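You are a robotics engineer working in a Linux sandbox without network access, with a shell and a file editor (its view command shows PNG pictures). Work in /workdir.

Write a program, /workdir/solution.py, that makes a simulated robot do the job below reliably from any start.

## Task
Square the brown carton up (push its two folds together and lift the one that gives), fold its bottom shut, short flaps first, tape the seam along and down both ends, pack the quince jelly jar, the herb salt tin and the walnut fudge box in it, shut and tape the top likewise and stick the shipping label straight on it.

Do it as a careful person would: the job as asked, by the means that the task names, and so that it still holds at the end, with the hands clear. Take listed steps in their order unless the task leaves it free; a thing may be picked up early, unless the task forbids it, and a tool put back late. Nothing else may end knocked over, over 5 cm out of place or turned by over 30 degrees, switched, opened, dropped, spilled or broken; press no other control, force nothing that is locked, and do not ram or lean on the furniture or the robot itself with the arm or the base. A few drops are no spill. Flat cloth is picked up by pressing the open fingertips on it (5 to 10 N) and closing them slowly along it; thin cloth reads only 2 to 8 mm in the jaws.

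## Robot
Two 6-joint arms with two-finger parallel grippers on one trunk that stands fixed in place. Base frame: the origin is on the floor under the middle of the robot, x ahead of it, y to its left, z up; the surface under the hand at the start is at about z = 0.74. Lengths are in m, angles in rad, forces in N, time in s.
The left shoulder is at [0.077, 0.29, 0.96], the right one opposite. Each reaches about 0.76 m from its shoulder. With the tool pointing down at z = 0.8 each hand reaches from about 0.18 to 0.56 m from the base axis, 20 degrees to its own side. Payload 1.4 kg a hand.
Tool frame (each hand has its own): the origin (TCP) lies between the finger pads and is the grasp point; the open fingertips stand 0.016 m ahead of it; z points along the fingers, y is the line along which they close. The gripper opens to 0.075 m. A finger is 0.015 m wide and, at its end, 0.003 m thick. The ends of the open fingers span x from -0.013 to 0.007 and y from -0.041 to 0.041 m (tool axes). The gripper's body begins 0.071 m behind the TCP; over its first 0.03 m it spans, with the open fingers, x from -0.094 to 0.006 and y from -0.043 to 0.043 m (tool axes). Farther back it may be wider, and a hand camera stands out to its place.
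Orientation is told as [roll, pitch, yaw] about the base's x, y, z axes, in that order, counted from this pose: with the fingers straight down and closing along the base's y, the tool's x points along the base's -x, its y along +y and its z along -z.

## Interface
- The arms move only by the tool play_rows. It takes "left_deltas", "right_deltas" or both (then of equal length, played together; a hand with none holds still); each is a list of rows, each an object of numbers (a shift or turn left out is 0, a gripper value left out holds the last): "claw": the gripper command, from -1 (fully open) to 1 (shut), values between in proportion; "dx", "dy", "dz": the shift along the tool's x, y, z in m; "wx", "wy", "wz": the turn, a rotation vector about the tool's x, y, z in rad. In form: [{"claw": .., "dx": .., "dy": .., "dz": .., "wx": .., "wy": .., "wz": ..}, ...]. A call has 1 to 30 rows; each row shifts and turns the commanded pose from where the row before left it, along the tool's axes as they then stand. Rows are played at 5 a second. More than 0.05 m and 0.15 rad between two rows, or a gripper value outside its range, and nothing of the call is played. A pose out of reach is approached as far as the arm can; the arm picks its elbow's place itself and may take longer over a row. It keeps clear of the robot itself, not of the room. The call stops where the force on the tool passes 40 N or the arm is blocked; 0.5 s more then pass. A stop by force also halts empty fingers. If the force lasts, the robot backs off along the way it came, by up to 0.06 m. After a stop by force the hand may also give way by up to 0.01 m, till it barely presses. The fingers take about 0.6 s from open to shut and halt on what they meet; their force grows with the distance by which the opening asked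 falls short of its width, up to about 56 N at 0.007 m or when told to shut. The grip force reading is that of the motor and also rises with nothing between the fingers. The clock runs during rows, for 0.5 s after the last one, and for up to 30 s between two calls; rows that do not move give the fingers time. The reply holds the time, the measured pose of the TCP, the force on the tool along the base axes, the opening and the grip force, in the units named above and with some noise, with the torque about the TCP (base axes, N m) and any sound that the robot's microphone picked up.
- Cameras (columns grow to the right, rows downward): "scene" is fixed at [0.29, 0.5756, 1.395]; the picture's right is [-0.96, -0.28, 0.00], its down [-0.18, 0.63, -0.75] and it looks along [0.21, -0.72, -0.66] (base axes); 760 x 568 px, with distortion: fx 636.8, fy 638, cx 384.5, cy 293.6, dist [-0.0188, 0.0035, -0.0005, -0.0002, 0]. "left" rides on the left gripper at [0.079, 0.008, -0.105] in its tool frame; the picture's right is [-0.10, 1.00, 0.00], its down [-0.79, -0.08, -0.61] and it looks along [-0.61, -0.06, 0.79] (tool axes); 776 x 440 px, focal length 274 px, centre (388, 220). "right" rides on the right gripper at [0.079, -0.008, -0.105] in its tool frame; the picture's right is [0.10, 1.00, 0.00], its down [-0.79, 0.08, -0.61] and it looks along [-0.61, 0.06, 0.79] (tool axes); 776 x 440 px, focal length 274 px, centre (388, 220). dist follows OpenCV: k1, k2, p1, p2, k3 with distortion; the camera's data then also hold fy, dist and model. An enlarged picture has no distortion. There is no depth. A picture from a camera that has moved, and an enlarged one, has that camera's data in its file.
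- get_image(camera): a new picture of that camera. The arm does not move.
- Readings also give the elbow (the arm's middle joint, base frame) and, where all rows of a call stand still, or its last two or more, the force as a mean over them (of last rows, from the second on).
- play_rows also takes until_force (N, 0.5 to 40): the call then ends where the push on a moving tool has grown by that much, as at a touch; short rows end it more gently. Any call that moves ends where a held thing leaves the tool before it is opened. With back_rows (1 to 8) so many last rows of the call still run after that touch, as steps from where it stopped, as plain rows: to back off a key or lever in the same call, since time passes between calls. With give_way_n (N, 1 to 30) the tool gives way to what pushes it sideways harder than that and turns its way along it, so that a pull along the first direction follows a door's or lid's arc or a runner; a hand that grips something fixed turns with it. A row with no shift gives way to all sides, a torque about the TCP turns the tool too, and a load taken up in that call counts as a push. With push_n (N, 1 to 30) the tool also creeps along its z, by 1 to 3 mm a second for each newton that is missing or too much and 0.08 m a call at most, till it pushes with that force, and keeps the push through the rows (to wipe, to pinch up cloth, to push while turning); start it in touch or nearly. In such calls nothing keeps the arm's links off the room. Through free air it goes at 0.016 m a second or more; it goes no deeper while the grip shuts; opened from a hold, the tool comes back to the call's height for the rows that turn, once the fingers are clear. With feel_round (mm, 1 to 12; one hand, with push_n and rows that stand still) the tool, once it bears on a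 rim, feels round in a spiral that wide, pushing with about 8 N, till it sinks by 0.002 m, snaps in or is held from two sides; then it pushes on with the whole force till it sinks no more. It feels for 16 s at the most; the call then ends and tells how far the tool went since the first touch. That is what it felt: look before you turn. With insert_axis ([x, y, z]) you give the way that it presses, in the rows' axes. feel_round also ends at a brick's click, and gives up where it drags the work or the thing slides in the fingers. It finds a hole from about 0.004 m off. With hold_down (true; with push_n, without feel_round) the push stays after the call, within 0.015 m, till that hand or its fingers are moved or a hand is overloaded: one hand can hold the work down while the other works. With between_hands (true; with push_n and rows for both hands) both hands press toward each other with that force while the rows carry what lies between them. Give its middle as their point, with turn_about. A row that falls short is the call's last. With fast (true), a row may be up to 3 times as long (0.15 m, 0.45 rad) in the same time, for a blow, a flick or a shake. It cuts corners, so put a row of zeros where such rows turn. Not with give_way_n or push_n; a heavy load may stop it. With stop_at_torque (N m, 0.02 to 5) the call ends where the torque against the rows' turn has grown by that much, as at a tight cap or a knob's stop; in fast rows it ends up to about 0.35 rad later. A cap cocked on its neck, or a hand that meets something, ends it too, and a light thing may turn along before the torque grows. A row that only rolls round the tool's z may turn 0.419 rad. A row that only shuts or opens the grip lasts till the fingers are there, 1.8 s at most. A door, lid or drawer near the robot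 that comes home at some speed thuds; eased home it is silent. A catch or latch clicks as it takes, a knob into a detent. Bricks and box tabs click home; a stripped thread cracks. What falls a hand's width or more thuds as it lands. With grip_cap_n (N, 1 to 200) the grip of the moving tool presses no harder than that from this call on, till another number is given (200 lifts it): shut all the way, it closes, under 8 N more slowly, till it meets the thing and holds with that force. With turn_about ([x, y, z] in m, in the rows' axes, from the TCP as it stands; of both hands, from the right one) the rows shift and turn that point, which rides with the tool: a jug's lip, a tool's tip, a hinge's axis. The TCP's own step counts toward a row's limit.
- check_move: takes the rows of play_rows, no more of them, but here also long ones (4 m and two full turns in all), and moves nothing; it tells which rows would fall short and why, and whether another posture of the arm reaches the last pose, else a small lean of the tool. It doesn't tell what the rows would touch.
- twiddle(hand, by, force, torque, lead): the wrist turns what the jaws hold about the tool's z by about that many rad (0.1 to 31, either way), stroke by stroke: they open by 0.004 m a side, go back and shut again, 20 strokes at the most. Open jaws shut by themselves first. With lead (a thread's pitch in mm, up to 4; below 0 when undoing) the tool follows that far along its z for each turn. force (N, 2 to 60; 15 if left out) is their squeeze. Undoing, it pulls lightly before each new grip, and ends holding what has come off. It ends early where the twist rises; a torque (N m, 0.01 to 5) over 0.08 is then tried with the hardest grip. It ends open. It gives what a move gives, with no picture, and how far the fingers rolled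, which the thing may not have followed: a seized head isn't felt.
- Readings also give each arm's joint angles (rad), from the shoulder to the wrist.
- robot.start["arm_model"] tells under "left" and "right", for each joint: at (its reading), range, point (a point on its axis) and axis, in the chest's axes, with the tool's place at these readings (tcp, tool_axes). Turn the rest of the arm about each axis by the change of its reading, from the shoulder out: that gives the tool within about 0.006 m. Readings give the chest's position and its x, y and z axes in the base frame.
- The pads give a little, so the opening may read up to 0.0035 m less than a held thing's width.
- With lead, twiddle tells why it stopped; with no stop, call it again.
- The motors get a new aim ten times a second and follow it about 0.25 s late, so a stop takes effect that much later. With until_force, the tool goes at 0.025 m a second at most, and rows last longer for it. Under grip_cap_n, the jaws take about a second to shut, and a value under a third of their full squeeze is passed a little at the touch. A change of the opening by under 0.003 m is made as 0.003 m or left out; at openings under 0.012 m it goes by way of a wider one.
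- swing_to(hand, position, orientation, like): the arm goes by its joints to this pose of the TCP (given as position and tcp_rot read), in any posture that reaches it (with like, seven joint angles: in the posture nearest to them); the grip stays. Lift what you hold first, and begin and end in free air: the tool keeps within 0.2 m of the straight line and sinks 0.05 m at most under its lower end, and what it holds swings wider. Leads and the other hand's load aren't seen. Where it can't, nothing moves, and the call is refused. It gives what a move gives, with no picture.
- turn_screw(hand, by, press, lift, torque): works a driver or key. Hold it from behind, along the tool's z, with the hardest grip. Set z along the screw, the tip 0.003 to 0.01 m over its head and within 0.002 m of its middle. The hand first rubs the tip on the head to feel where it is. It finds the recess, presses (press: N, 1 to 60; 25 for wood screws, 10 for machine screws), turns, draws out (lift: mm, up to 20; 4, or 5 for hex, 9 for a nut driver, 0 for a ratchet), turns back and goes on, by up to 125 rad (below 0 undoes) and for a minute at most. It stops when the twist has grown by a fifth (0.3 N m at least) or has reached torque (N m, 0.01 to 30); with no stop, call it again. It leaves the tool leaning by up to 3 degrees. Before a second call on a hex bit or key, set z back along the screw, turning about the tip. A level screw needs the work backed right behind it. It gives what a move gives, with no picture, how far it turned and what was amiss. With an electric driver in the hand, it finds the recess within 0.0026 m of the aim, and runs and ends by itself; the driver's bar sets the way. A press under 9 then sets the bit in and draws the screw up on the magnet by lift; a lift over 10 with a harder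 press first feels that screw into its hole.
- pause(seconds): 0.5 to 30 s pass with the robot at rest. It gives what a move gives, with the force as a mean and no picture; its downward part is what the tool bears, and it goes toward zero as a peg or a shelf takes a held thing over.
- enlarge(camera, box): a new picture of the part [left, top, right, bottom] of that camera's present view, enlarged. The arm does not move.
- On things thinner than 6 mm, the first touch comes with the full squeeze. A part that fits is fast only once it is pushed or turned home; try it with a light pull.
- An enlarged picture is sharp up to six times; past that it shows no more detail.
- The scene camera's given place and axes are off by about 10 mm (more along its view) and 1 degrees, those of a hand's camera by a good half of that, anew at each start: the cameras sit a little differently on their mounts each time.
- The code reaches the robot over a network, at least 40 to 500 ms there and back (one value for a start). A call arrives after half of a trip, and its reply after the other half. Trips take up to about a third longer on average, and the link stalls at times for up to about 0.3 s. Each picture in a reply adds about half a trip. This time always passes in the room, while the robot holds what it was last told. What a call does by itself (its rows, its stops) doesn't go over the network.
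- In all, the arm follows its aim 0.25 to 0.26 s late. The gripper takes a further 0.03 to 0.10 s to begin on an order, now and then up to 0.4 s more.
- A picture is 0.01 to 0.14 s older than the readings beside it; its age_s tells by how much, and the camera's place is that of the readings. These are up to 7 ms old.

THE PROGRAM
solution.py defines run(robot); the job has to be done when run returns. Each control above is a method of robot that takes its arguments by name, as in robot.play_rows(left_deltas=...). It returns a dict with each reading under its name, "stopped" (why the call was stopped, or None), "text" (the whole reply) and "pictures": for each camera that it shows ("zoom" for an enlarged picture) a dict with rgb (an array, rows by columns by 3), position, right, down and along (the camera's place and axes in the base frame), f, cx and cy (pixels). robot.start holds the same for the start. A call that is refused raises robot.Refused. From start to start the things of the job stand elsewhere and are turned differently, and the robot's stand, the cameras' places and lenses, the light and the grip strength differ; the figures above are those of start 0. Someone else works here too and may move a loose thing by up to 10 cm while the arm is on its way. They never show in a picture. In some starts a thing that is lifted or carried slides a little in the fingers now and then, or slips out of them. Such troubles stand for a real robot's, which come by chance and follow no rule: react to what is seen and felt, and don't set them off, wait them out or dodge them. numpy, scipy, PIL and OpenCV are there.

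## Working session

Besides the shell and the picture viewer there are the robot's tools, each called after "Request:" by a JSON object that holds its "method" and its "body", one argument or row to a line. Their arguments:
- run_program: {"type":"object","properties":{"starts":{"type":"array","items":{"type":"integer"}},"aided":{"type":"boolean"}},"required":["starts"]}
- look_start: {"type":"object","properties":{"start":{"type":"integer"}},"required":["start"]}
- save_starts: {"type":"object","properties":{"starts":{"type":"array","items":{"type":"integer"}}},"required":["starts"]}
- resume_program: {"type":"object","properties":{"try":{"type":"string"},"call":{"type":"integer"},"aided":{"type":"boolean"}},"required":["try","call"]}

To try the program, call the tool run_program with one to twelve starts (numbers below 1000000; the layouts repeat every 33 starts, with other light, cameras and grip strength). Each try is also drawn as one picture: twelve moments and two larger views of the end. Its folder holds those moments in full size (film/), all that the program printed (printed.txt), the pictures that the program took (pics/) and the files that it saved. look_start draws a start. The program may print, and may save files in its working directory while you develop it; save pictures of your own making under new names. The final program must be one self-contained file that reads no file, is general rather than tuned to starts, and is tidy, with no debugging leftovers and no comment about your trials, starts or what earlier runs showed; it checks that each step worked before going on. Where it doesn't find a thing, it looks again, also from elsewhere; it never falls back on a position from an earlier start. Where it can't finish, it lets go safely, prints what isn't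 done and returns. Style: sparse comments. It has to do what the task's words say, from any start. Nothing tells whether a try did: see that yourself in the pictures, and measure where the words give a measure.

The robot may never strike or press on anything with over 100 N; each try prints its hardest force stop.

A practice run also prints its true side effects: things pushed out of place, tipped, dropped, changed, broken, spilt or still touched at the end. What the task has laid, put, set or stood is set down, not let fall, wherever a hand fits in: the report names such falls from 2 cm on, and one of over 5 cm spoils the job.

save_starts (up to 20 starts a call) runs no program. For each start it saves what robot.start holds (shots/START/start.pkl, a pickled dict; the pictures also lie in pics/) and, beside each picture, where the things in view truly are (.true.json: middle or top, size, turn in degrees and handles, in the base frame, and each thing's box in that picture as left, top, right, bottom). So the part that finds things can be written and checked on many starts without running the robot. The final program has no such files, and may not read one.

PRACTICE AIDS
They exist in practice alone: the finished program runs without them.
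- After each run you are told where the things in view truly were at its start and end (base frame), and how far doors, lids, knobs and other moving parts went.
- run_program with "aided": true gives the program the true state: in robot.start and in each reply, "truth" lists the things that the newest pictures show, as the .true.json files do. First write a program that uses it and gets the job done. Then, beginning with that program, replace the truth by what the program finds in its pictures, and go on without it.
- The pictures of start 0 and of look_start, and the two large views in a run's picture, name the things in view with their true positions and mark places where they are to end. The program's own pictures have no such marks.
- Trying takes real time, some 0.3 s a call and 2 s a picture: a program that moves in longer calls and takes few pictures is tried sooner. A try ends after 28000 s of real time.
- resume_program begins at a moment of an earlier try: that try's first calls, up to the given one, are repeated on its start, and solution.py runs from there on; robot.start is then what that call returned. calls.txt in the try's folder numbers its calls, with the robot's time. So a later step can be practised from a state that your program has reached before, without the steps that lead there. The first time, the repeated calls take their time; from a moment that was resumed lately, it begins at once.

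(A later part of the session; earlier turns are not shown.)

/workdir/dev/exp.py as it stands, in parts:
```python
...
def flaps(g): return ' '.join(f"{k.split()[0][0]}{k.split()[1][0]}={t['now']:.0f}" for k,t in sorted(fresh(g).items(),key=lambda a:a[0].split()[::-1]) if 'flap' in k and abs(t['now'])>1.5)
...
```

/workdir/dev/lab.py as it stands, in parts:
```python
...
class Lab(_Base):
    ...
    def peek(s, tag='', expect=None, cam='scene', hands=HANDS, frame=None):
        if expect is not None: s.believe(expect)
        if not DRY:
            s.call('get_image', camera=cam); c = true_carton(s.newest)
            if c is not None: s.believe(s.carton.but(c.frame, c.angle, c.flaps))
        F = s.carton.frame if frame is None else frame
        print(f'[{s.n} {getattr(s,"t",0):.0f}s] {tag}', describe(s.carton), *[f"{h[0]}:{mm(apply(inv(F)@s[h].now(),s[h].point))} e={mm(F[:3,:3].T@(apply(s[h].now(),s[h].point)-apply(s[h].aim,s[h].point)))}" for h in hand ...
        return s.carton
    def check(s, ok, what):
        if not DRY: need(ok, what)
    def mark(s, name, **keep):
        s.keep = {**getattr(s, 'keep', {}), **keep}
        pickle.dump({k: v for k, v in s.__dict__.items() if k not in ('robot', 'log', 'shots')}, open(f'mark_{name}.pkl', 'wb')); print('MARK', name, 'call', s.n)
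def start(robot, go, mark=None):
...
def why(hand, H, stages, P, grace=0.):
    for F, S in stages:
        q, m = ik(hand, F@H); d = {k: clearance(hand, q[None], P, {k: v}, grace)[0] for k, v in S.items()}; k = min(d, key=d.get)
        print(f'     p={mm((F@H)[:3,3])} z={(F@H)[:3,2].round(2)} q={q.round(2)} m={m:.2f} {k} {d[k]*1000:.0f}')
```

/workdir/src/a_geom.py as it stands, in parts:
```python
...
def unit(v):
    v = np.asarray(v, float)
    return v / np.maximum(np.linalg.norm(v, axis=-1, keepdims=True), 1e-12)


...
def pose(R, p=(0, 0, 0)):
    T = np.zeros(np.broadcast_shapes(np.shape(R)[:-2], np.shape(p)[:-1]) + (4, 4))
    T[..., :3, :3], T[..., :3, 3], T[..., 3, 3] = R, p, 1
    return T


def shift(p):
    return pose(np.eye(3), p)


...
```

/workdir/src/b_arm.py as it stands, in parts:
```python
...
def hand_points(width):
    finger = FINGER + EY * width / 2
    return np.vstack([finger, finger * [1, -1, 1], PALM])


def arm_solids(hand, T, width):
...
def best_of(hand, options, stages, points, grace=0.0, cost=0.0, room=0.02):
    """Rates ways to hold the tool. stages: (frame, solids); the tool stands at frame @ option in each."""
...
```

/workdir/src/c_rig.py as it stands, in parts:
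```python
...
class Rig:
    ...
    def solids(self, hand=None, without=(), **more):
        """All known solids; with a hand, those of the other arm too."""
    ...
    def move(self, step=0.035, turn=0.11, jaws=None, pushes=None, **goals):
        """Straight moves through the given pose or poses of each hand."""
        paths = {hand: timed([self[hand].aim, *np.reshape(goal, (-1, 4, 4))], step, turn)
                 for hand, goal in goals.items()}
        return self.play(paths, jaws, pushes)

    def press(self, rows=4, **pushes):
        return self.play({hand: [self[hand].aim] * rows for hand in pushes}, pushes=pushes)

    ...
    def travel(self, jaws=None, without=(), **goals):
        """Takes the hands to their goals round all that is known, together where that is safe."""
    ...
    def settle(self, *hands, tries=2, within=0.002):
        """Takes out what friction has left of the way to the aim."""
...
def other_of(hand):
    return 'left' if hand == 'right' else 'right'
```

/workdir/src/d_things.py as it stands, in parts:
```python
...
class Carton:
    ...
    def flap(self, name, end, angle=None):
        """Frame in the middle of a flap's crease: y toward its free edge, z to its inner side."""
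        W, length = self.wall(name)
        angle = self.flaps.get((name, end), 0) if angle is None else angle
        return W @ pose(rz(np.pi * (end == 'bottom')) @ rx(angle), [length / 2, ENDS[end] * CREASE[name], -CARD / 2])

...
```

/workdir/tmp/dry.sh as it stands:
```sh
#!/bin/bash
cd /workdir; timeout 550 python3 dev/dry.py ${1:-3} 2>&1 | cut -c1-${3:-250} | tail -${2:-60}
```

```bash
cd /workdir; cp solution.py dev/old_044.py
head -c 1500 runs/044_start3/printed.txt
cat > solution.py <<'E'
import sys; sys.path.insert(0,'/workdir/dev')
from lab import *
def run(robot): start(robot,go,'/workdir/runs/044_start3/mark_short.pkl')
REST=np.array([0,-.1,1.7,1.1,1.57,0]); W=.028
def go(g):
    g.move(**{h:g[h].aim@shift(-EZ*.02) for h in HANDS})
    c=g.carton; keys={'left':('front','bottom'),'right':('back','bottom')}; S={'left':.06,'right':.025}; r=.056
    L=np.array([(a,b,s) for a in range(-56,57,8) for b in range(0,61,6) for s in (-1,1)]); a,b,s=L.T
    z=np.c_[np.sin(rad(a)),-np.cos(rad(a)),0*a]; y=s[:,None]*EZ; R=rx(-rad(b))@np.stack([np.cross(y,z),y,z],-1)
    pts=np.c_[0*s+.003,-s*W/2,0*s+.014]; O=pose(R,-(R@pts[...,None])[...,0]); P=hand_points(W); P=P[P[:,2]<-.012]
    F={h:shift(c.frame[:3,0]*S[h])@c.flap(*keys[h],0) for h in HANDS}
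    def spot(h,a,out=0,up=0): return F[h]@shift(rx(rad(a))@[0,r+up,-CARD/2-out])
    def state(l,r): return c.but(flaps={keys['left']:rad(l),keys['right']:rad(r)})
    phases=[(0,0),(55,55),(55,90),(90,90)]; H={}
    for h in HANDS*2:
        o=other_of(h); st=[]
        for ph,t in [((0,0),(.018,.03))]+[(p,()) for p in phases]:
            A=dict(zip(HANDS,ph)); st.append((spot(h,A[h],*t),{**g.solids(carton=state(*ph).solids([keys[h]])),**(arm_solids(o,spot(o,A[o],*t)@H[o],W) if o in H else {})}))
        i,m=best_of(h,O,st,P,0,np.abs(a)*.003+(b*.1 if h=='left' else np.abs(b-25)*.006),.015); H[h]=O[i]; g[h].point=pts[i]; print(h,L[i],m); why(h,H[h],st,P)
    def path(p0,p1): return {h:[spot(h,t)@H[h] for t in np.linspace(x,y,4)] for h,x,y in zip(HANDS,p0,p1)}
    line=unit(F['right'][:3,3]-F['left'][:3,3])
    def push(p,f): return {h:f*(-SIDE[h]*line*np.cos(rad(a))-EZ*np.sin(rad(a))) for h,a in zip(HANDS,p)}
    g.travel(**{h:spot(h,-5,.018,.03)@H[h] for h in HANDS},jaws={h:W+.012 for h in HANDS}); g.move(**{h:spot(h,-5,.016)@H[h] for h in HANDS},step=.015); g.settle(*HANDS); g.peek('there')
    g.move(**{h:spot(h,-4)@H[h] for h in HANDS},jaws={h:W for h in HANDS}); p0=(-4,-4)
    for p,f in (((8,8),3.5),((30,30),4.8),((55,55),4.8),((55,90),4.8),((90,90),4.8)):
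        g.move(**path(p0,p),step=.012,pushes=push(p,f)); p0=p; c=g.peek(f'{p}',state(*p)); g.check(c.angle>1.3 and c.flaps[keys['right']]>rad(p[1]-45),'fold')
    g.mark('long',H=H)
    g.press(left=-EZ*11,right=0*EZ); g.move(right=shift(EZ*.02)@g['right'].aim@shift(-EZ*.03)); g.peek('left alone'); g.mark('held')
E
bash tmp/dry.sh 3 60 170
```

```text
right [-32.    -0.06   1.  ] 0.3591050657353797
right [-32.    -0.06   1.  ] 0.4133141315869038
[47 72s] round mid=[ 456 -299  794] x=[ 0.02 -1.   -0.  ] y=[ 1.    0.02 -0.  ] wall=44.5  r:[ 43 -91  91] e=[ 0 -4 -4]
[49 76s] closed mid=[ 507 -293  860] x=[ 0.03 -1.    0.  ] y=[ 0.7   0.02 -0.71] wall=35.5 bb=-3 ft=3 r:[ 54 -95  93] e=[-2  1  2]
0.003
[51 82s] hang mid=[ 480 -129  906] x=[-0.71  0.7   0.  ] y=[-0.04 -0.04 -1.  ] wall=49.7 bb=-2 ft=3 r:[ 26 -99 116] e=[1 4 2]
[54 86s] stand mid=[ 441 -161  875] x=[-0.72  0.7   0.01] y=[ 0.1   0.12 -0.99] wall=49.7 bb=-8 bt=-2 r:[ 27 -98 120] e=[ 6 -6  3]
   want mid=[ 450 -180  866] x=[-0.71  0.71  0.  ] y=[-0. -0. -1.] wall=44.5 
MARK stand call 54
left [48.   -0.03 -1.  ] 0.29842574212732104
     p=[ 491 -122 1026] z=[ 0.46 -0.59 -0.67] q=[0.73 0.85 0.61 0.84 1.44 0.09] m=0.09 table 30
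     p=[ 486 -127  987] z=[ 0.46 -0.59 -0.67] q=[0.74 0.78 0.91 0.62 1.45 0.1 ] m=0.29 carton ('right', 'bottom') 28
     p=[483 -86 974] z=[ 0.38 -0.67 -0.64] q=[0.64 0.63 1.22 0.45 1.25 0.14] m=0.61 carton ('right', 'bottom') 26
     p=[416 -69 974] z=[ 0.38 -0.67 -0.64] q=[0.7  0.37 1.62 0.3  1.3  0.18] m=1.18 carton ('right', 'bottom') 13
[58 93s] both mid=[ 443 -163  873] x=[-0.73  0.69  0.01] y=[ 0.09  0.1  -0.99] wall=48.5 bb=-10 fb=-14 l:[ 34 -90 -11] e=[ 1  3 -2] r:[ 29 -98 120] e=[ 4 -6  2]
0.0027
[60 95s] up mid=[ 445 -183  871] x=[-0.69  0.72 -0.  ] y=[ 0.01  0.   -1.  ] wall=43.3 bb=-17 fb=-16 l:[ 34 -90 -13] e=[4 1 5] r:[ 40 -97 1  CLOSE 91 {'arms': 0}
left [48  0 -1] 0.6037078527135362
     p=[ 470  -84 1017] z=[ 0.49 -0.56 -0.67] q=[ 0.73  0.57  1.12  0.61  1.49 -0.07] m=0.49 table 30
     p=[457 -96 987] z=[ 0.49 -0.56 -0.67] q=[ 0.77  0.56  1.27  0.48  1.52 -0.05] m=0.66 table 30
     p=[ 422 -127  965] z=[ 0.49 -0.56 -0.67] q=[0.87 0.56 1.35 0.39 1.59 0.02] m=0.78 carton ('back', 'bottom') 9
     p=[ 422 -127  965] z=[ 0.49 -0.56 -0.67] q=[0.87 0.56 1.35 0.39 1.59 0.02] m=0.78 table 30
     p=[ 414 -135  933] z=[ 0.49 -0.56 -0.67] q=[0.9  0.58 1.45 0.28 1.61 0.03] m=0.91 carton ('right', 'bottom') 13
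right [ 0 24  1] 0.5193913760827031
     p=[ 372 -225 1024] z=[ 0.3   0.27 -0.91] q=[-0.01 -0.02  1.74  1.1   1.29  0.88] m=0.44 table 30
     p=[ 385 -213  994] z=[ 0.3   0.27 -0.91] q=[0.03 0.03 1.81 0.97 1.31 0.92] m=0.57 table 30
     p=[ 420 -182  971] z=[ 0.3   0.27 -0.91] q=[0.12 0.17 1.75 0.87 1.34 1.01] m=0.67 left arm 10 8
     p=[ 428 -174  940] z=[ 0.3   0.27 -0.91] q=[0.14 0.22 1.81 0.75 1.34 1.02] m=0.79 left arm 10 8
     p=[ 428 -174  940] z=[ 0.3   0.27 -0.91] q=[0.14 0.22 1.81 0.75 1.34 1.02] m=0.79 left arm 5 8
left [48  6 -1] 0.8513510406107836
     p=[ 471  -84 1018] z=[ 0.44 -0.6  -0.67] q=[ 0.7   0.59  1.1   0.63  1.39 -0.02] m=0.47 table 30
     p=[458 -95 988] z=[ 0.44 -0.6  -0.67] q=[0.74 0.57 1.25 0.49 1.42 0.01] m=0.65 table 30
     p=[ 423 -126  966] z=[ 0.44 -0.6  -0.67] q=[0.84 0.56 1.35 0.39 1.5  0.07] m=0.78 right arm 5 13
     p=[ 423 -126  966] z=[ 0.44 -0.6  -0.67] q=[0.84 0.56 1.35 0.39 1.5  0.07] m=0.78 right arm 7 21
     p=[ 414 -134  934] z=[ 0.44 -0.6  -0.67] q=[0.86 0.58 1.45 0.27 1.51 0.09] m=0.92 carton ('right', 'bottom') 13
right [ 0 24  1] 0.4781129316901706
     p=[ 372 -225 1024] z=[ 0.3   0.27 -0.91] q=[-0.01 -0.02  1.74  1.1   1.29  0.88] m=0.44 table 30
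     p=[ 385 -213  994] z=[ 0.3   0.27 -0.91] q=[0.03 0.03 1.81 0.97 1.31 0.92] m=0.57 table 30
     p=[ 420 -182  971] z=[ 0.3   0.27 -0.91] q=[0.12 0.17 1.75 0.87 1.34 1.01] m=0.67 left arm 10 7
     p=[ 428 -174  940] z=[ 0.3   0.27 -0.91] q=[0.14 0.22 1.81 0.75 1.34 1.02] m=0.79 left arm 10 7
     p=[ 428 -174  940] z=[ 0.3   0.27 -0.91] q=[0.14 0.22 1.81 0.75 1.34 1.02] m=0.79 left arm 10 8
[96 12s] there mid=[ 454 -186  866] x=[-0.66  0.75 -0.  ] y=[ 0.  0. -1.] wall=87.3 bb=-4 fb=-4 lb=73 rb=74 l:[  61 -113  -19] e=[ 1 -6  1] r:[ 32 -97 173] e=[ 1 10  1]
  CLOSE 97 {'l:(front, bottom)': 0, 'r:(back, bottom)': 0}
  CLOSE 98 {'l:(front, bottom)': 0, 'r:(back, bottom)': 0}
[98 15s] (8, 8) mid=[ 454 -186  866] x=[-0.66  0.75 -0.  ] y=[ 0.  0. -1.] wall=87.3 bb=8 fb=8 lb=73 rb=74 l:[  61 -112   35] e=[ 1 -4 27] r:[  27 -114  123] e=[ -5  -5 -
  CLOSE 99 {'l:(front, bottom)': 0, 'r:(back, bottom)': 0, 'arms': 0}
[99 17s] (30, 30) mid=[ 454 -186  866] x=[-0.66  0.75 -0.  ] y=[ 0.  0. -1.] wall=87.3 bb=30 fb=30 lb=73 rb=74 l:[ 69 -91  60] e=[ 9 11 32] r:[  28 -103  102] e=[ -4   0 
  CLOSE 100 {'l:(front, bottom)': 0, 'r:(back, bottom)': 0, 'arms': 0}
[100 18s] (55, 55) mid=[ 454 -186  866] x=[-0.66  0.75 -0.  ] y=[ 0.  0. -1.] wall=87.3 bb=55 fb=55 lb=73 rb=74 l:[ 79 -50  68] e=[19 36 21] r:[ 32 -71  99] e=[ 0 15 -6]
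  CLOSE 101 {'l:(front, bottom)': 0, 'r:(right, bottom)': 2, 'r:(back, bottom)': 0, 'arms': 0}
[101 20s] (55, 90) mid=[ 454 -186  866] x=[-0.66  0.75 -0.  ] y=[ 0.  0. -1.] wall=87.3 bb=90 fb=55 lb=73 rb=74 l:[ 79 -50  68] e=[19 36 21] r:[ 35 -28 110] e=[ 4 27 15]
  CLOSE 102 {'l:(front, bottom)': 0, 'l:(right, bottom)': 0, 'l:(back, bottom)': 0, 'r:(right, bottom)': 2, 'r:(back, bottom)': 0, 'arms': 0}
[102 22s] (90, 90) mid=[ 454 -186  866] x=[-0.66  0.75 -0.  ] y=[ 0.  0. -1.] wall=87.3 bb=90 fb=90 lb=73 rb=74 l:[89 -3 59] e=[29 52  1] r:[ 35 -28 110] e=[ 4 27 15]
MARK long call 102
  CLOSE 103 {'l:(front, bottom)': 0, 'l:(right, bottom)': 0, 'l:(back, bottom)': 0, 'r:(right, bottom)': 2, 'r:(back, bottom)': 0, 'arms': 0}
  CLOSE 104 {'r:(right, bottom)': 3}
[104 25s] left alone mid=[ 454 -186  866] x=[-0.66  0.75 -0.  ] y=[ 0.  0. -1.] wall=87.3 bb=90 fb=90 lb=73 rb=74 l:[127  40  58] e=[67 94  0] r:[  31 -113  106] e=[ -1 -
MARK held call 104
dry ok 25.199999999999996
```

```bash
cd /workdir; ls; ls src dev tmp; cat solution.py
```

```text
dev
pics
runs
shots
solution.py
src
start0
tmp
dev:
__pycache__
cal3.pkl
col.py
dry.py
exp.py
gun.py
kin.py
lab.py
mot.py
old_037.py
old_038.py
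old_044.py
vis.py
world.py

src:
a_geom.py
b_arm.py
c_rig.py
d_things.py

tmp:
a.png
b.png
ba.py
carve.py
carve2.py
dry.sh
fit.py
g1.py
k.py
k2.py
k3.py
lay.py
lg.py
mont.py
p1.py
p2.py
s1.py
s2.py
s3.py
s4.py
s5.py
s6.py
s7.py
t1.py
t2.py
t3.py
t4.py
t5.py
import sys; sys.path.insert(0,'/workdir/dev')
from lab import *
def run(robot): start(robot,go,'/workdir/runs/044_start3/mark_short.pkl')
REST=np.array([0,-.1,1.7,1.1,1.57,0]); W=.028
def go(g):
    g.move(**{h:g[h].aim@shift(-EZ*.02) for h in HANDS})
    c=g.carton; keys={'left':('front','bottom'),'right':('back','bottom')}; S={'left':.06,'right':.025}; r=.056
    L=np.array([(a,b,s) for a in range(-56,57,8) for b in range(0,61,6) for s in (-1,1)]); a,b,s=L.T
    z=np.c_[np.sin(rad(a)),-np.cos(rad(a)),0*a]; y=s[:,None]*EZ; R=rx(-rad(b))@np.stack([np.cross(y,z),y,z],-1)
    pts=np.c_[0*s+.003,-s*W/2,0*s+.014]; O=pose(R,-(R@pts[...,None])[...,0]); P=hand_points(W); P=P[P[:,2]<-.012]
    F={h:shift(c.frame[:3,0]*S[h])@c.flap(*keys[h],0) for h in HANDS}
    def spot(h,a,out=0,up=0): return F[h]@shift(rx(rad(a))@[0,r+up,-CARD/2-out])
    def state(l,r): return c.but(flaps={keys['left']:rad(l),keys['right']:rad(r)})
    phases=[(0,0),(55,55),(55,90),(90,90)]; H={}
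    for h in HANDS*2:
        o=other_of(h); st=[]
        for ph,t in [((0,0),(.018,.03))]+[(p,()) for p in phases]:
            A=dict(zip(HANDS,ph)); st.append((spot(h,A[h],*t),{**g.solids(carton=state(*ph).solids([keys[h]])),**(arm_solids(o,spot(o,A[o],*t)@H[o],W) if o in H else {})}))
        i,m=best_of(h,O,st,P,0,np.abs(a)*.003+(b*.1 if h=='left' else np.abs(b-25)*.006),.015); H[h]=O[i]; g[h].point=pts[i]; print(h,L[i],m); why(h,H[h],st,P)
    def path(p0,p1): return {h:[spot(h,t)@H[h] for t in np.linspace(x,y,4)] for h,x,y in zip(HANDS,p0,p1)}
    line=unit(F['right'][:3,3]-F['left'][:3,3])
    def push(p,f): return {h:f*(-SIDE[h]*line*np.cos(rad(a))-EZ*np.sin(rad(a))) for h,a in zip(HANDS,p)}
    g.travel(**{h:spot(h,-5,.018,.03)@H[h] for h in HANDS},jaws={h:W+.012 for h in HANDS}); g.move(**{h:spot(h,-5,.016)@H[h] for h in HANDS},step=.015); g.settle(*HANDS); g.peek('there')
    g.move(**{h:spot(h,-4)@H[h] for h in HANDS},jaws={h:W for h in HANDS}); p0=(-4,-4)
    for p,f in (((8,8),3.5),((30,30),4.8),((55,55),4.8),((55,90),4.8),((90,90),4.8)):
        g.move(**path(p0,p),step=.012,pushes=push(p,f)); p0=p; c=g.peek(f'{p}',state(*p)); g.check(c.angle>1.3 and c.flaps[keys['right']]>rad(p[1]-45),'fold')
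    g.mark('long',H=H)
    g.press(left=-EZ*11,right=0*EZ); g.move(right=shift(EZ*.02)@g['right'].aim@shift(-EZ*.03)); g.peek('left alone'); g.mark('held')
```

```bash
cd /workdir; cat src/a_geom.py src/b_arm.py
```

```text
"""Squares up a carton, tapes its bottom, packs it, tapes its top and labels it."""
import cv2
import numpy as np
from scipy.ndimage import map_coordinates
from scipy.spatial.transform import Rotation

HANDS = ('left', 'right')
SIDE = {'left': -1.0, 'right': 1.0}
TABLE = 0.74
EX, EY, EZ = np.eye(3)
rad = np.radians


class Failed(Exception):
    """A step could not be done."""


def need(ok, what):
    if not ok:
        raise Failed(what)


# ---------------------------------------------------------------- geometry

def spin(axis, angle):
    c, s = np.cos(angle), np.sin(angle)
    R = np.zeros(np.shape(angle) + (3, 3))
    i, j = (axis + 1) % 3, (axis + 2) % 3
    R[..., axis, axis] = 1
    R[..., i, i] = R[..., j, j] = c
    R[..., i, j], R[..., j, i] = -s, s
    return R


def rx(angle):
    return spin(0, angle)


def ry(angle):
    return spin(1, angle)


def rz(angle):
    return spin(2, angle)


def rotv(v):
    return Rotation.from_rotvec(v).as_matrix()


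def logr(R):
    return Rotation.from_matrix(R).as_rotvec()


def unit(v):
    v = np.asarray(v, float)
    return v / np.maximum(np.linalg.norm(v, axis=-1, keepdims=True), 1e-12)


def wrap(angle, period=2 * np.pi):
    return (angle + period / 2) % period - period / 2


def pose(R, p=(0, 0, 0)):
    T = np.zeros(np.broadcast_shapes(np.shape(R)[:-2], np.shape(p)[:-1]) + (4, 4))
    T[..., :3, :3], T[..., :3, 3], T[..., 3, 3] = R, p, 1
    return T


def shift(p):
    return pose(np.eye(3), p)


def planar(x, y, yaw, z=TABLE):
    return pose(rz(yaw), [x, y, z])


def inv(T):
    R = np.swapaxes(T[..., :3, :3], -1, -2)
    return pose(R, -(R @ T[..., :3, 3:])[..., 0])


def apply(T, P):
    P = np.asarray(P, float)
    if P.ndim == 1:
        return T[..., :3, :3] @ P + T[..., :3, 3]
    return P @ np.swapaxes(T[..., :3, :3], -1, -2) + T[..., None, :3, 3]


def axes(z, x):
    """Rotation with the given z axis and its x axis as near to x as can be."""
    z = unit(z)
    x = unit(x - z * np.dot(x, z))
    return np.c_[x, np.cross(z, x), z]


def between(A, B, t):
    return pose(A[:3, :3] @ rotv(logr(A[:3, :3].T @ B[:3, :3]) * t), A[:3, 3] + (B[:3, 3] - A[:3, 3]) * t)


def gap(A, B):
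    return np.linalg.norm(A[:3, 3] - B[:3, 3]), np.linalg.norm(logr(A[:3, :3].T @ B[:3, :3]))


def nudge(T, v):
    return T @ pose(rotv(v[3:]), v[:3])


def heading(v):
    return np.arctan2(v[1], v[0])


def box(T, lo, hi):
    lo, hi = np.array(lo, float), np.array(hi, float)
    return inv(T @ shift((lo + hi) / 2)), np.abs(hi - lo) / 2, 0.0


def cylinder(T, radius, z0, z1):
    return inv(T @ shift(EZ * (z0 + z1) / 2)), EZ * abs(z1 - z0) / 2, radius


def rod(a, b, radius):
    d = np.subtract(b, a)
    return cylinder(pose(axes(d, [.3, .5, .7]), a), radius, -radius / 2, np.linalg.norm(d) + radius / 2)


def distance(solid, P):
    frame, half, radius = solid
    d = np.maximum(np.abs(P @ frame[:3, :3].T + frame[:3, 3]) - half, 0)
    flat = np.maximum(np.sqrt(d[..., 0] ** 2 + d[..., 1] ** 2) - radius, 0)
    return np.sqrt(flat ** 2 + d[..., 2] ** 2)


def shell(lo, hi, step):
    grid = [np.linspace(a, b, max(2, round((b - a) / step) + 1)) for a, b in zip(lo, hi)]
    P = np.stack(np.meshgrid(*grid, indexing='ij'), -1).reshape(-1, 3)
    return P[(np.isclose(P, lo) | np.isclose(P, hi)).any(1)]


def rings(centre, radius, heights, count=12):
    a = np.linspace(0, 2 * np.pi, count, endpoint=False)
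    return np.vstack([np.c_[centre[0] + radius * np.cos(a), centre[1] + radius * np.sin(a), np.full(count, z)]
                      for z in heights])
# ---------------------------------------------------------------- the arms

LOW = np.array([-2.583, -1.536, 0.035, -1.536, 0.035, -2.059])
HIGH = np.array([3.019, 2.059, 3.054, 1.536, 3.107, 2.059])
UPPER, FORE, BEND, WRIST = 0.264, 0.2523, 0.2402, 0.0737
FLANGE = np.array([0.0442, 0.0, 0.1665])
DOWN = np.diag([-1.0, 1.0, -1.0])
TIP = np.array([0.003, 0.0, 0.016])
OPEN = 0.075


def base_of(hand):
    return np.array([0.06, -0.3 * SIDE[hand], 0.96])


def chain(hand, q):
    """Tool pose, and points of the arm: shoulder, elbow, start of the forearm, two in the wrist, its motor."""
    s = SIDE[hand]
    q = np.moveaxis(q, -1, 0)
    H = rz(s * q[0])
    shoulder = base_of(hand) + H[..., 0] * 0.02
    elbow = shoulder + (H @ ry(q[1]))[..., 2] * UPPER
    wrist = elbow + (H @ ry(q[1] + q[2] - BEND))[..., 2] * FORE
    F = H @ ry(q[1] + q[2] + q[3])
    end = wrist + F[..., 2] * WRIST
    R = F @ rx(s * (q[4] - np.pi / 2)) @ rz(s * q[5])
    forearm = elbow - (H @ ry(q[1] + q[2]))[..., 0] * FORE * np.sin(BEND)
    return pose(R, end + R @ FLANGE), (shoulder, elbow, forearm, wrist, end, end - F[..., 0] * 0.058)


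def fk(hand, q):
    return chain(hand, q)[0]


def ik(hand, T):
    """Joint angles, and how far they stay from their limits."""
    s, R = SIDE[hand], T[..., :3, :3]
    d = T[..., :3, 3] - R @ FLANGE - base_of(hand)
    swing = np.arctan2(d[..., 1], d[..., 0])
    Q = rz(-swing) @ R
    yaw = np.arcsin(np.clip(-Q[..., 1, 2], -1, 1))
    pitch = wrap(np.arctan2(Q[..., 0, 2], Q[..., 2, 2]) - 2.3) + 2.3
    M = rx(-yaw) @ ry(-pitch) @ Q
    r = np.hypot(d[..., 0], d[..., 1]) - 0.02 - WRIST * np.sin(pitch)
    z = d[..., 2] - WRIST * np.cos(pitch)
    span = np.hypot(r, z)
    bend = np.arccos(np.clip((span ** 2 - UPPER ** 2 - FORE ** 2) / (2 * UPPER * FORE), -1, 1))
    lean = np.arctan2(r, z) - np.arctan2(FORE * np.sin(bend), UPPER + FORE * np.cos(bend))
    q = np.stack([s * swing, lean, bend + BEND, pitch - lean - bend - BEND, s * yaw + np.pi / 2,
                  s * np.arctan2(M[..., 1, 0], M[..., 0, 0])], -1)
    return q, np.minimum(np.minimum(q - LOW, HIGH - q).min(-1), (UPPER + FORE - span) * 10)


def levers(hand, q, point):
    """How a point of the tool moves with each joint."""
    P = apply(fk(hand, q + np.r_[np.zeros((1, 6)), np.eye(6)] * 1e-6), point)
    return (P[1:] - P[0]) / 1e-6


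# Sections of a finger: z, least x and thickness.
SECTIONS = np.array([[.016, -.002, .003], [0, -.018, .005], [-.02, -.038, .012], [-.037, -.057, .02],
                     [-.052, -.093, .025], [-.066, -.093, .025]])


def finger_points():
    points = []
    for z in (.016, .008, 0, -.008, -.016, -.025, -.034, -.043, -.052, -.064):
        x, thick = (np.interp(-z, -SECTIONS[:, 0], SECTIONS[:, k]) for k in (1, 2))
        points += [[u, y, z] for u in np.linspace(x, .007, 2 + int((.007 - x) / .016)) for y in (0, thick)]
    return np.array(points)


FINGER = finger_points()
PALM = np.vstack([shell([-.095, -.042, -.086], [.007, .042, -.062], .018),
                  rings([-.044, 0], .029, np.arange(-.1, -.2, -.02), 10),
                  shell([.077, -.019, -.132], [.099, .019, -.11], .02),
                  [[x, 0, -.122] for x in np.arange(-.01, .08, .015)]])
FIXTURES = {'table': box(np.eye(4), [.2, -1, .6], [1.2, 1, TABLE]),
            'slab': box(np.eye(4), [-.3, -.39, .8], [.163, .39, .896]),
            **{hand + ' base': cylinder(shift(base_of(hand)), .065, -.07, .05) for hand in HANDS}}


def hand_points(width):
    finger = FINGER + EY * width / 2
    return np.vstack([finger, finger * [1, -1, 1], PALM])


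def arm_solids(hand, T, width):
    joints = chain(hand, ik(hand, T)[0])[1]
    solids = [*(rod(a, b, .042) for a, b in zip(joints, joints[1:])),
              box(T, [-.095, -.042, -.086], [.007, .042, -.052]), cylinder(T @ shift([-.044, 0, 0]), .03, -.2, -.08),
              box(T, [-.015, -.019, -.132], [.099, .019, -.11])]
    for (z0, _, _), (z1, x, thick) in zip(SECTIONS[:3], SECTIONS[1:4] + [[0, 0, 0], [0, 0, 0], [-.015, 0, 0]]):
        solids += [box(T, [x, s * width / 2, z0], [.007, s * (width / 2 + thick), z1]) for s in (-1, 1)]
    return {f'{hand} arm {k}': solid for k, solid in enumerate(solids)}


def clearance(hand, q, points, solids, grace=0.0, most=0.03):
    """Least distance of the arm and of the tool's points from the solids, for each row of q."""
    T, joints = chain(hand, q)
    spans = (np.linspace(.55, 1, 4), [1], np.linspace(.16, 1, 6), [.5, 1], [1])
    links = np.stack([a + (b - a) * t for a, b, span in zip(joints, joints[1:], spans) for t in span], 1)
    P = apply(T, points)
    middle = points.mean(0)
    radius = np.linalg.norm(points - middle, axis=1).max()
    middle = apply(T, middle)
    least = np.full(len(q), most)
    for name, solid in solids.items():
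        if name != hand + ' base':
            least = np.minimum(least, distance(solid, links).min(1) - .042)
        near = np.flatnonzero(distance(solid, middle) < radius + least)
        if len(near):
            least[near] = np.minimum(least[near], (distance(solid, P[near]) + grace).min(1))
    return least


def orientations(count=6000):
    """Rotations spread evenly (a super-Fibonacci spiral)."""
    k = np.arange(count) + 0.5
    r, s = np.sqrt(k / count), np.sqrt(1 - k / count)
    a, b = 2 * np.pi * k / np.sqrt(2), 2 * np.pi * k / 1.533751168755204
    return Rotation.from_quat(np.c_[r * np.sin(a), r * np.cos(a), s * np.sin(b), s * np.cos(b)]).as_matrix()


ORIENTATIONS = orientations()
WOBBLES = rotv(np.random.default_rng(0).normal(size=(60, 3)))


def best_of(hand, options, stages, points, grace=0.0, cost=0.0, room=0.02):
    """Rates ways to hold the tool. stages: (frame, solids); the tool stands at frame @ option in each."""
    q, margin = ik(hand, np.array([frame for frame, _ in stages])[:, None] @ options)
    reach = np.minimum(margin.min(0) / 0.3, 1)
    reach[np.abs(np.diff(q, axis=0)).max((0, 2), initial=0) > 2.5] = -1
    cost = np.broadcast_to(cost, reach.shape)
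    order = np.argsort(cost - reach)
    best = (-9.0, None, -9.0)
    for part in np.array_split(order, 1 + len(order) // 24):
        merit = reach[part].copy()
        for k, (_, solids) in enumerate(stages):
            alive = np.flatnonzero((merit - cost[part] > best[0]) & (merit > 0))
            if len(alive):
                free = clearance(hand, q[k, part[alive]], points, solids, grace, room)
                merit[alive] = np.minimum(merit[alive], free / room)
        k = np.argmax(merit - cost[part])
        if merit[k] - cost[part[k]] > best[0]:
            best = (merit[k] - cost[part[k]], part[k], merit[k])
    return best[1], best[2]


def choose(hand, stages, cost, point=TIP, width=0.0, options=ORIENTATIONS):
    """Best way to touch the origins of the stages' frames with a point of the tool, and its merit (1 at best)."""
    points = hand_points(width)
    grace = np.maximum(0, 0.02 - 0.4 * np.linalg.norm(points - point, axis=1))
    for spread in (0.1, 0.04, None):
        costs = cost(options)
        options, costs = options[costs < 1], costs[costs < 1]
        holds = pose(options, -options @ point)
        k, merit = best_of(hand, holds, stages, points, grace, costs)
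        if spread:
            options = options[k] @ rotv(np.r_[np.zeros((1, 3)), logr(WOBBLES) * spread])
    return holds[k], merit


def variants(R, *turns, weight=0.3):
    """R turned about each of the given axes by up to so many degrees either way, and a cost for each."""
    options = np.reshape(R, (-1, 3, 3))
    cost = np.zeros(len(options))
    for axis, most in turns:
        angles = rad(np.linspace(-most, most, 1 + 2 * min(7, round(most / 6))))
        options = (rotv(angles[:, None] * unit(axis))[:, None] @ options).reshape(-1, 3, 3)
        cost = np.hypot(weight * angles[:, None] * (45 / most) ** 0.5, cost).ravel()
    return options, cost


def route(hand, start, goal, points, solids, room=0.022):
    """Joint angles that lead from start to goal clear of the solids, or None."""
    ends = np.array([start, goal])
    tight = np.minimum(room, clearance(hand, ends, points, solids) - 0.002)

    def free(a, b):
        q = a + (b - a) * np.linspace(0, 1, 2 + int(np.abs((b - a) * [2, 2, 2, 1, 1, .5]).max() / .05))[1:, None]
        away = np.abs(q[:, None] - ends).max(-1)
        wanted = np.minimum(room, (tight + 0.04 * np.maximum(away - 0.1, 0)).min(1))
        return (clearance(hand, q, points, solids) >= wanted).all() and fk(hand, q)[:, 0, 3].min() > 0.17

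    if free(start, goal):
        return [start, goal]
    random = np.random.default_rng(1)
    trees = [[start], [goal]]
    parents = [[None], [None]]

    def grow(side, target, steps):
        k = int(np.argmin(np.linalg.norm(np.array(trees[side]) - target, axis=1)))
        for _ in range(steps):
            d = target - trees[side][k]
            step = trees[side][k] + d * min(1, 0.3 / max(np.linalg.norm(d), 1e-9))
            if not free(trees[side][k], step):
                break
            trees[side].append(step)
            parents[side].append(k)
            k = len(trees[side]) - 1
            if np.allclose(step, target):
                return k, True
        return k, False

    for turn in range(1500):
        side = turn % 2
        middle = start + (goal - start) * random.random() + [0, -.2, -.1, 0, 0, 0]
        target = np.clip(middle + random.normal(size=6) * min(.7, .25 + turn / 300), LOW + .12, HIGH - .12)
        target[2] = max(target[2], BEND + 0.35)
        k = grow(side, target, 2)[0]
        j, met = grow(1 - side, trees[side][k], 20)
        if met:
            halves = []
            for tree, parent, i in zip(trees, parents, (j, k) if side else (k, j)):
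                halves.append([])
                while i is not None:
                    halves[-1].append(tree[i])
                    i = parent[i]
            path = halves[0][::-1] + halves[1][1:]
            for _ in range(2):
                short, i = [start], 0
                while i < len(path) - 1:
                    i = next((j for j in range(len(path) - 1, i + 1, -1) if free(path[i], path[j])), i + 1)
                    short.append(path[i])
                path = [a + (b - a) * t for a, b in zip(short, short[1:]) for t in (0, .3, .7)] + [goal]
            return short
    return None
```

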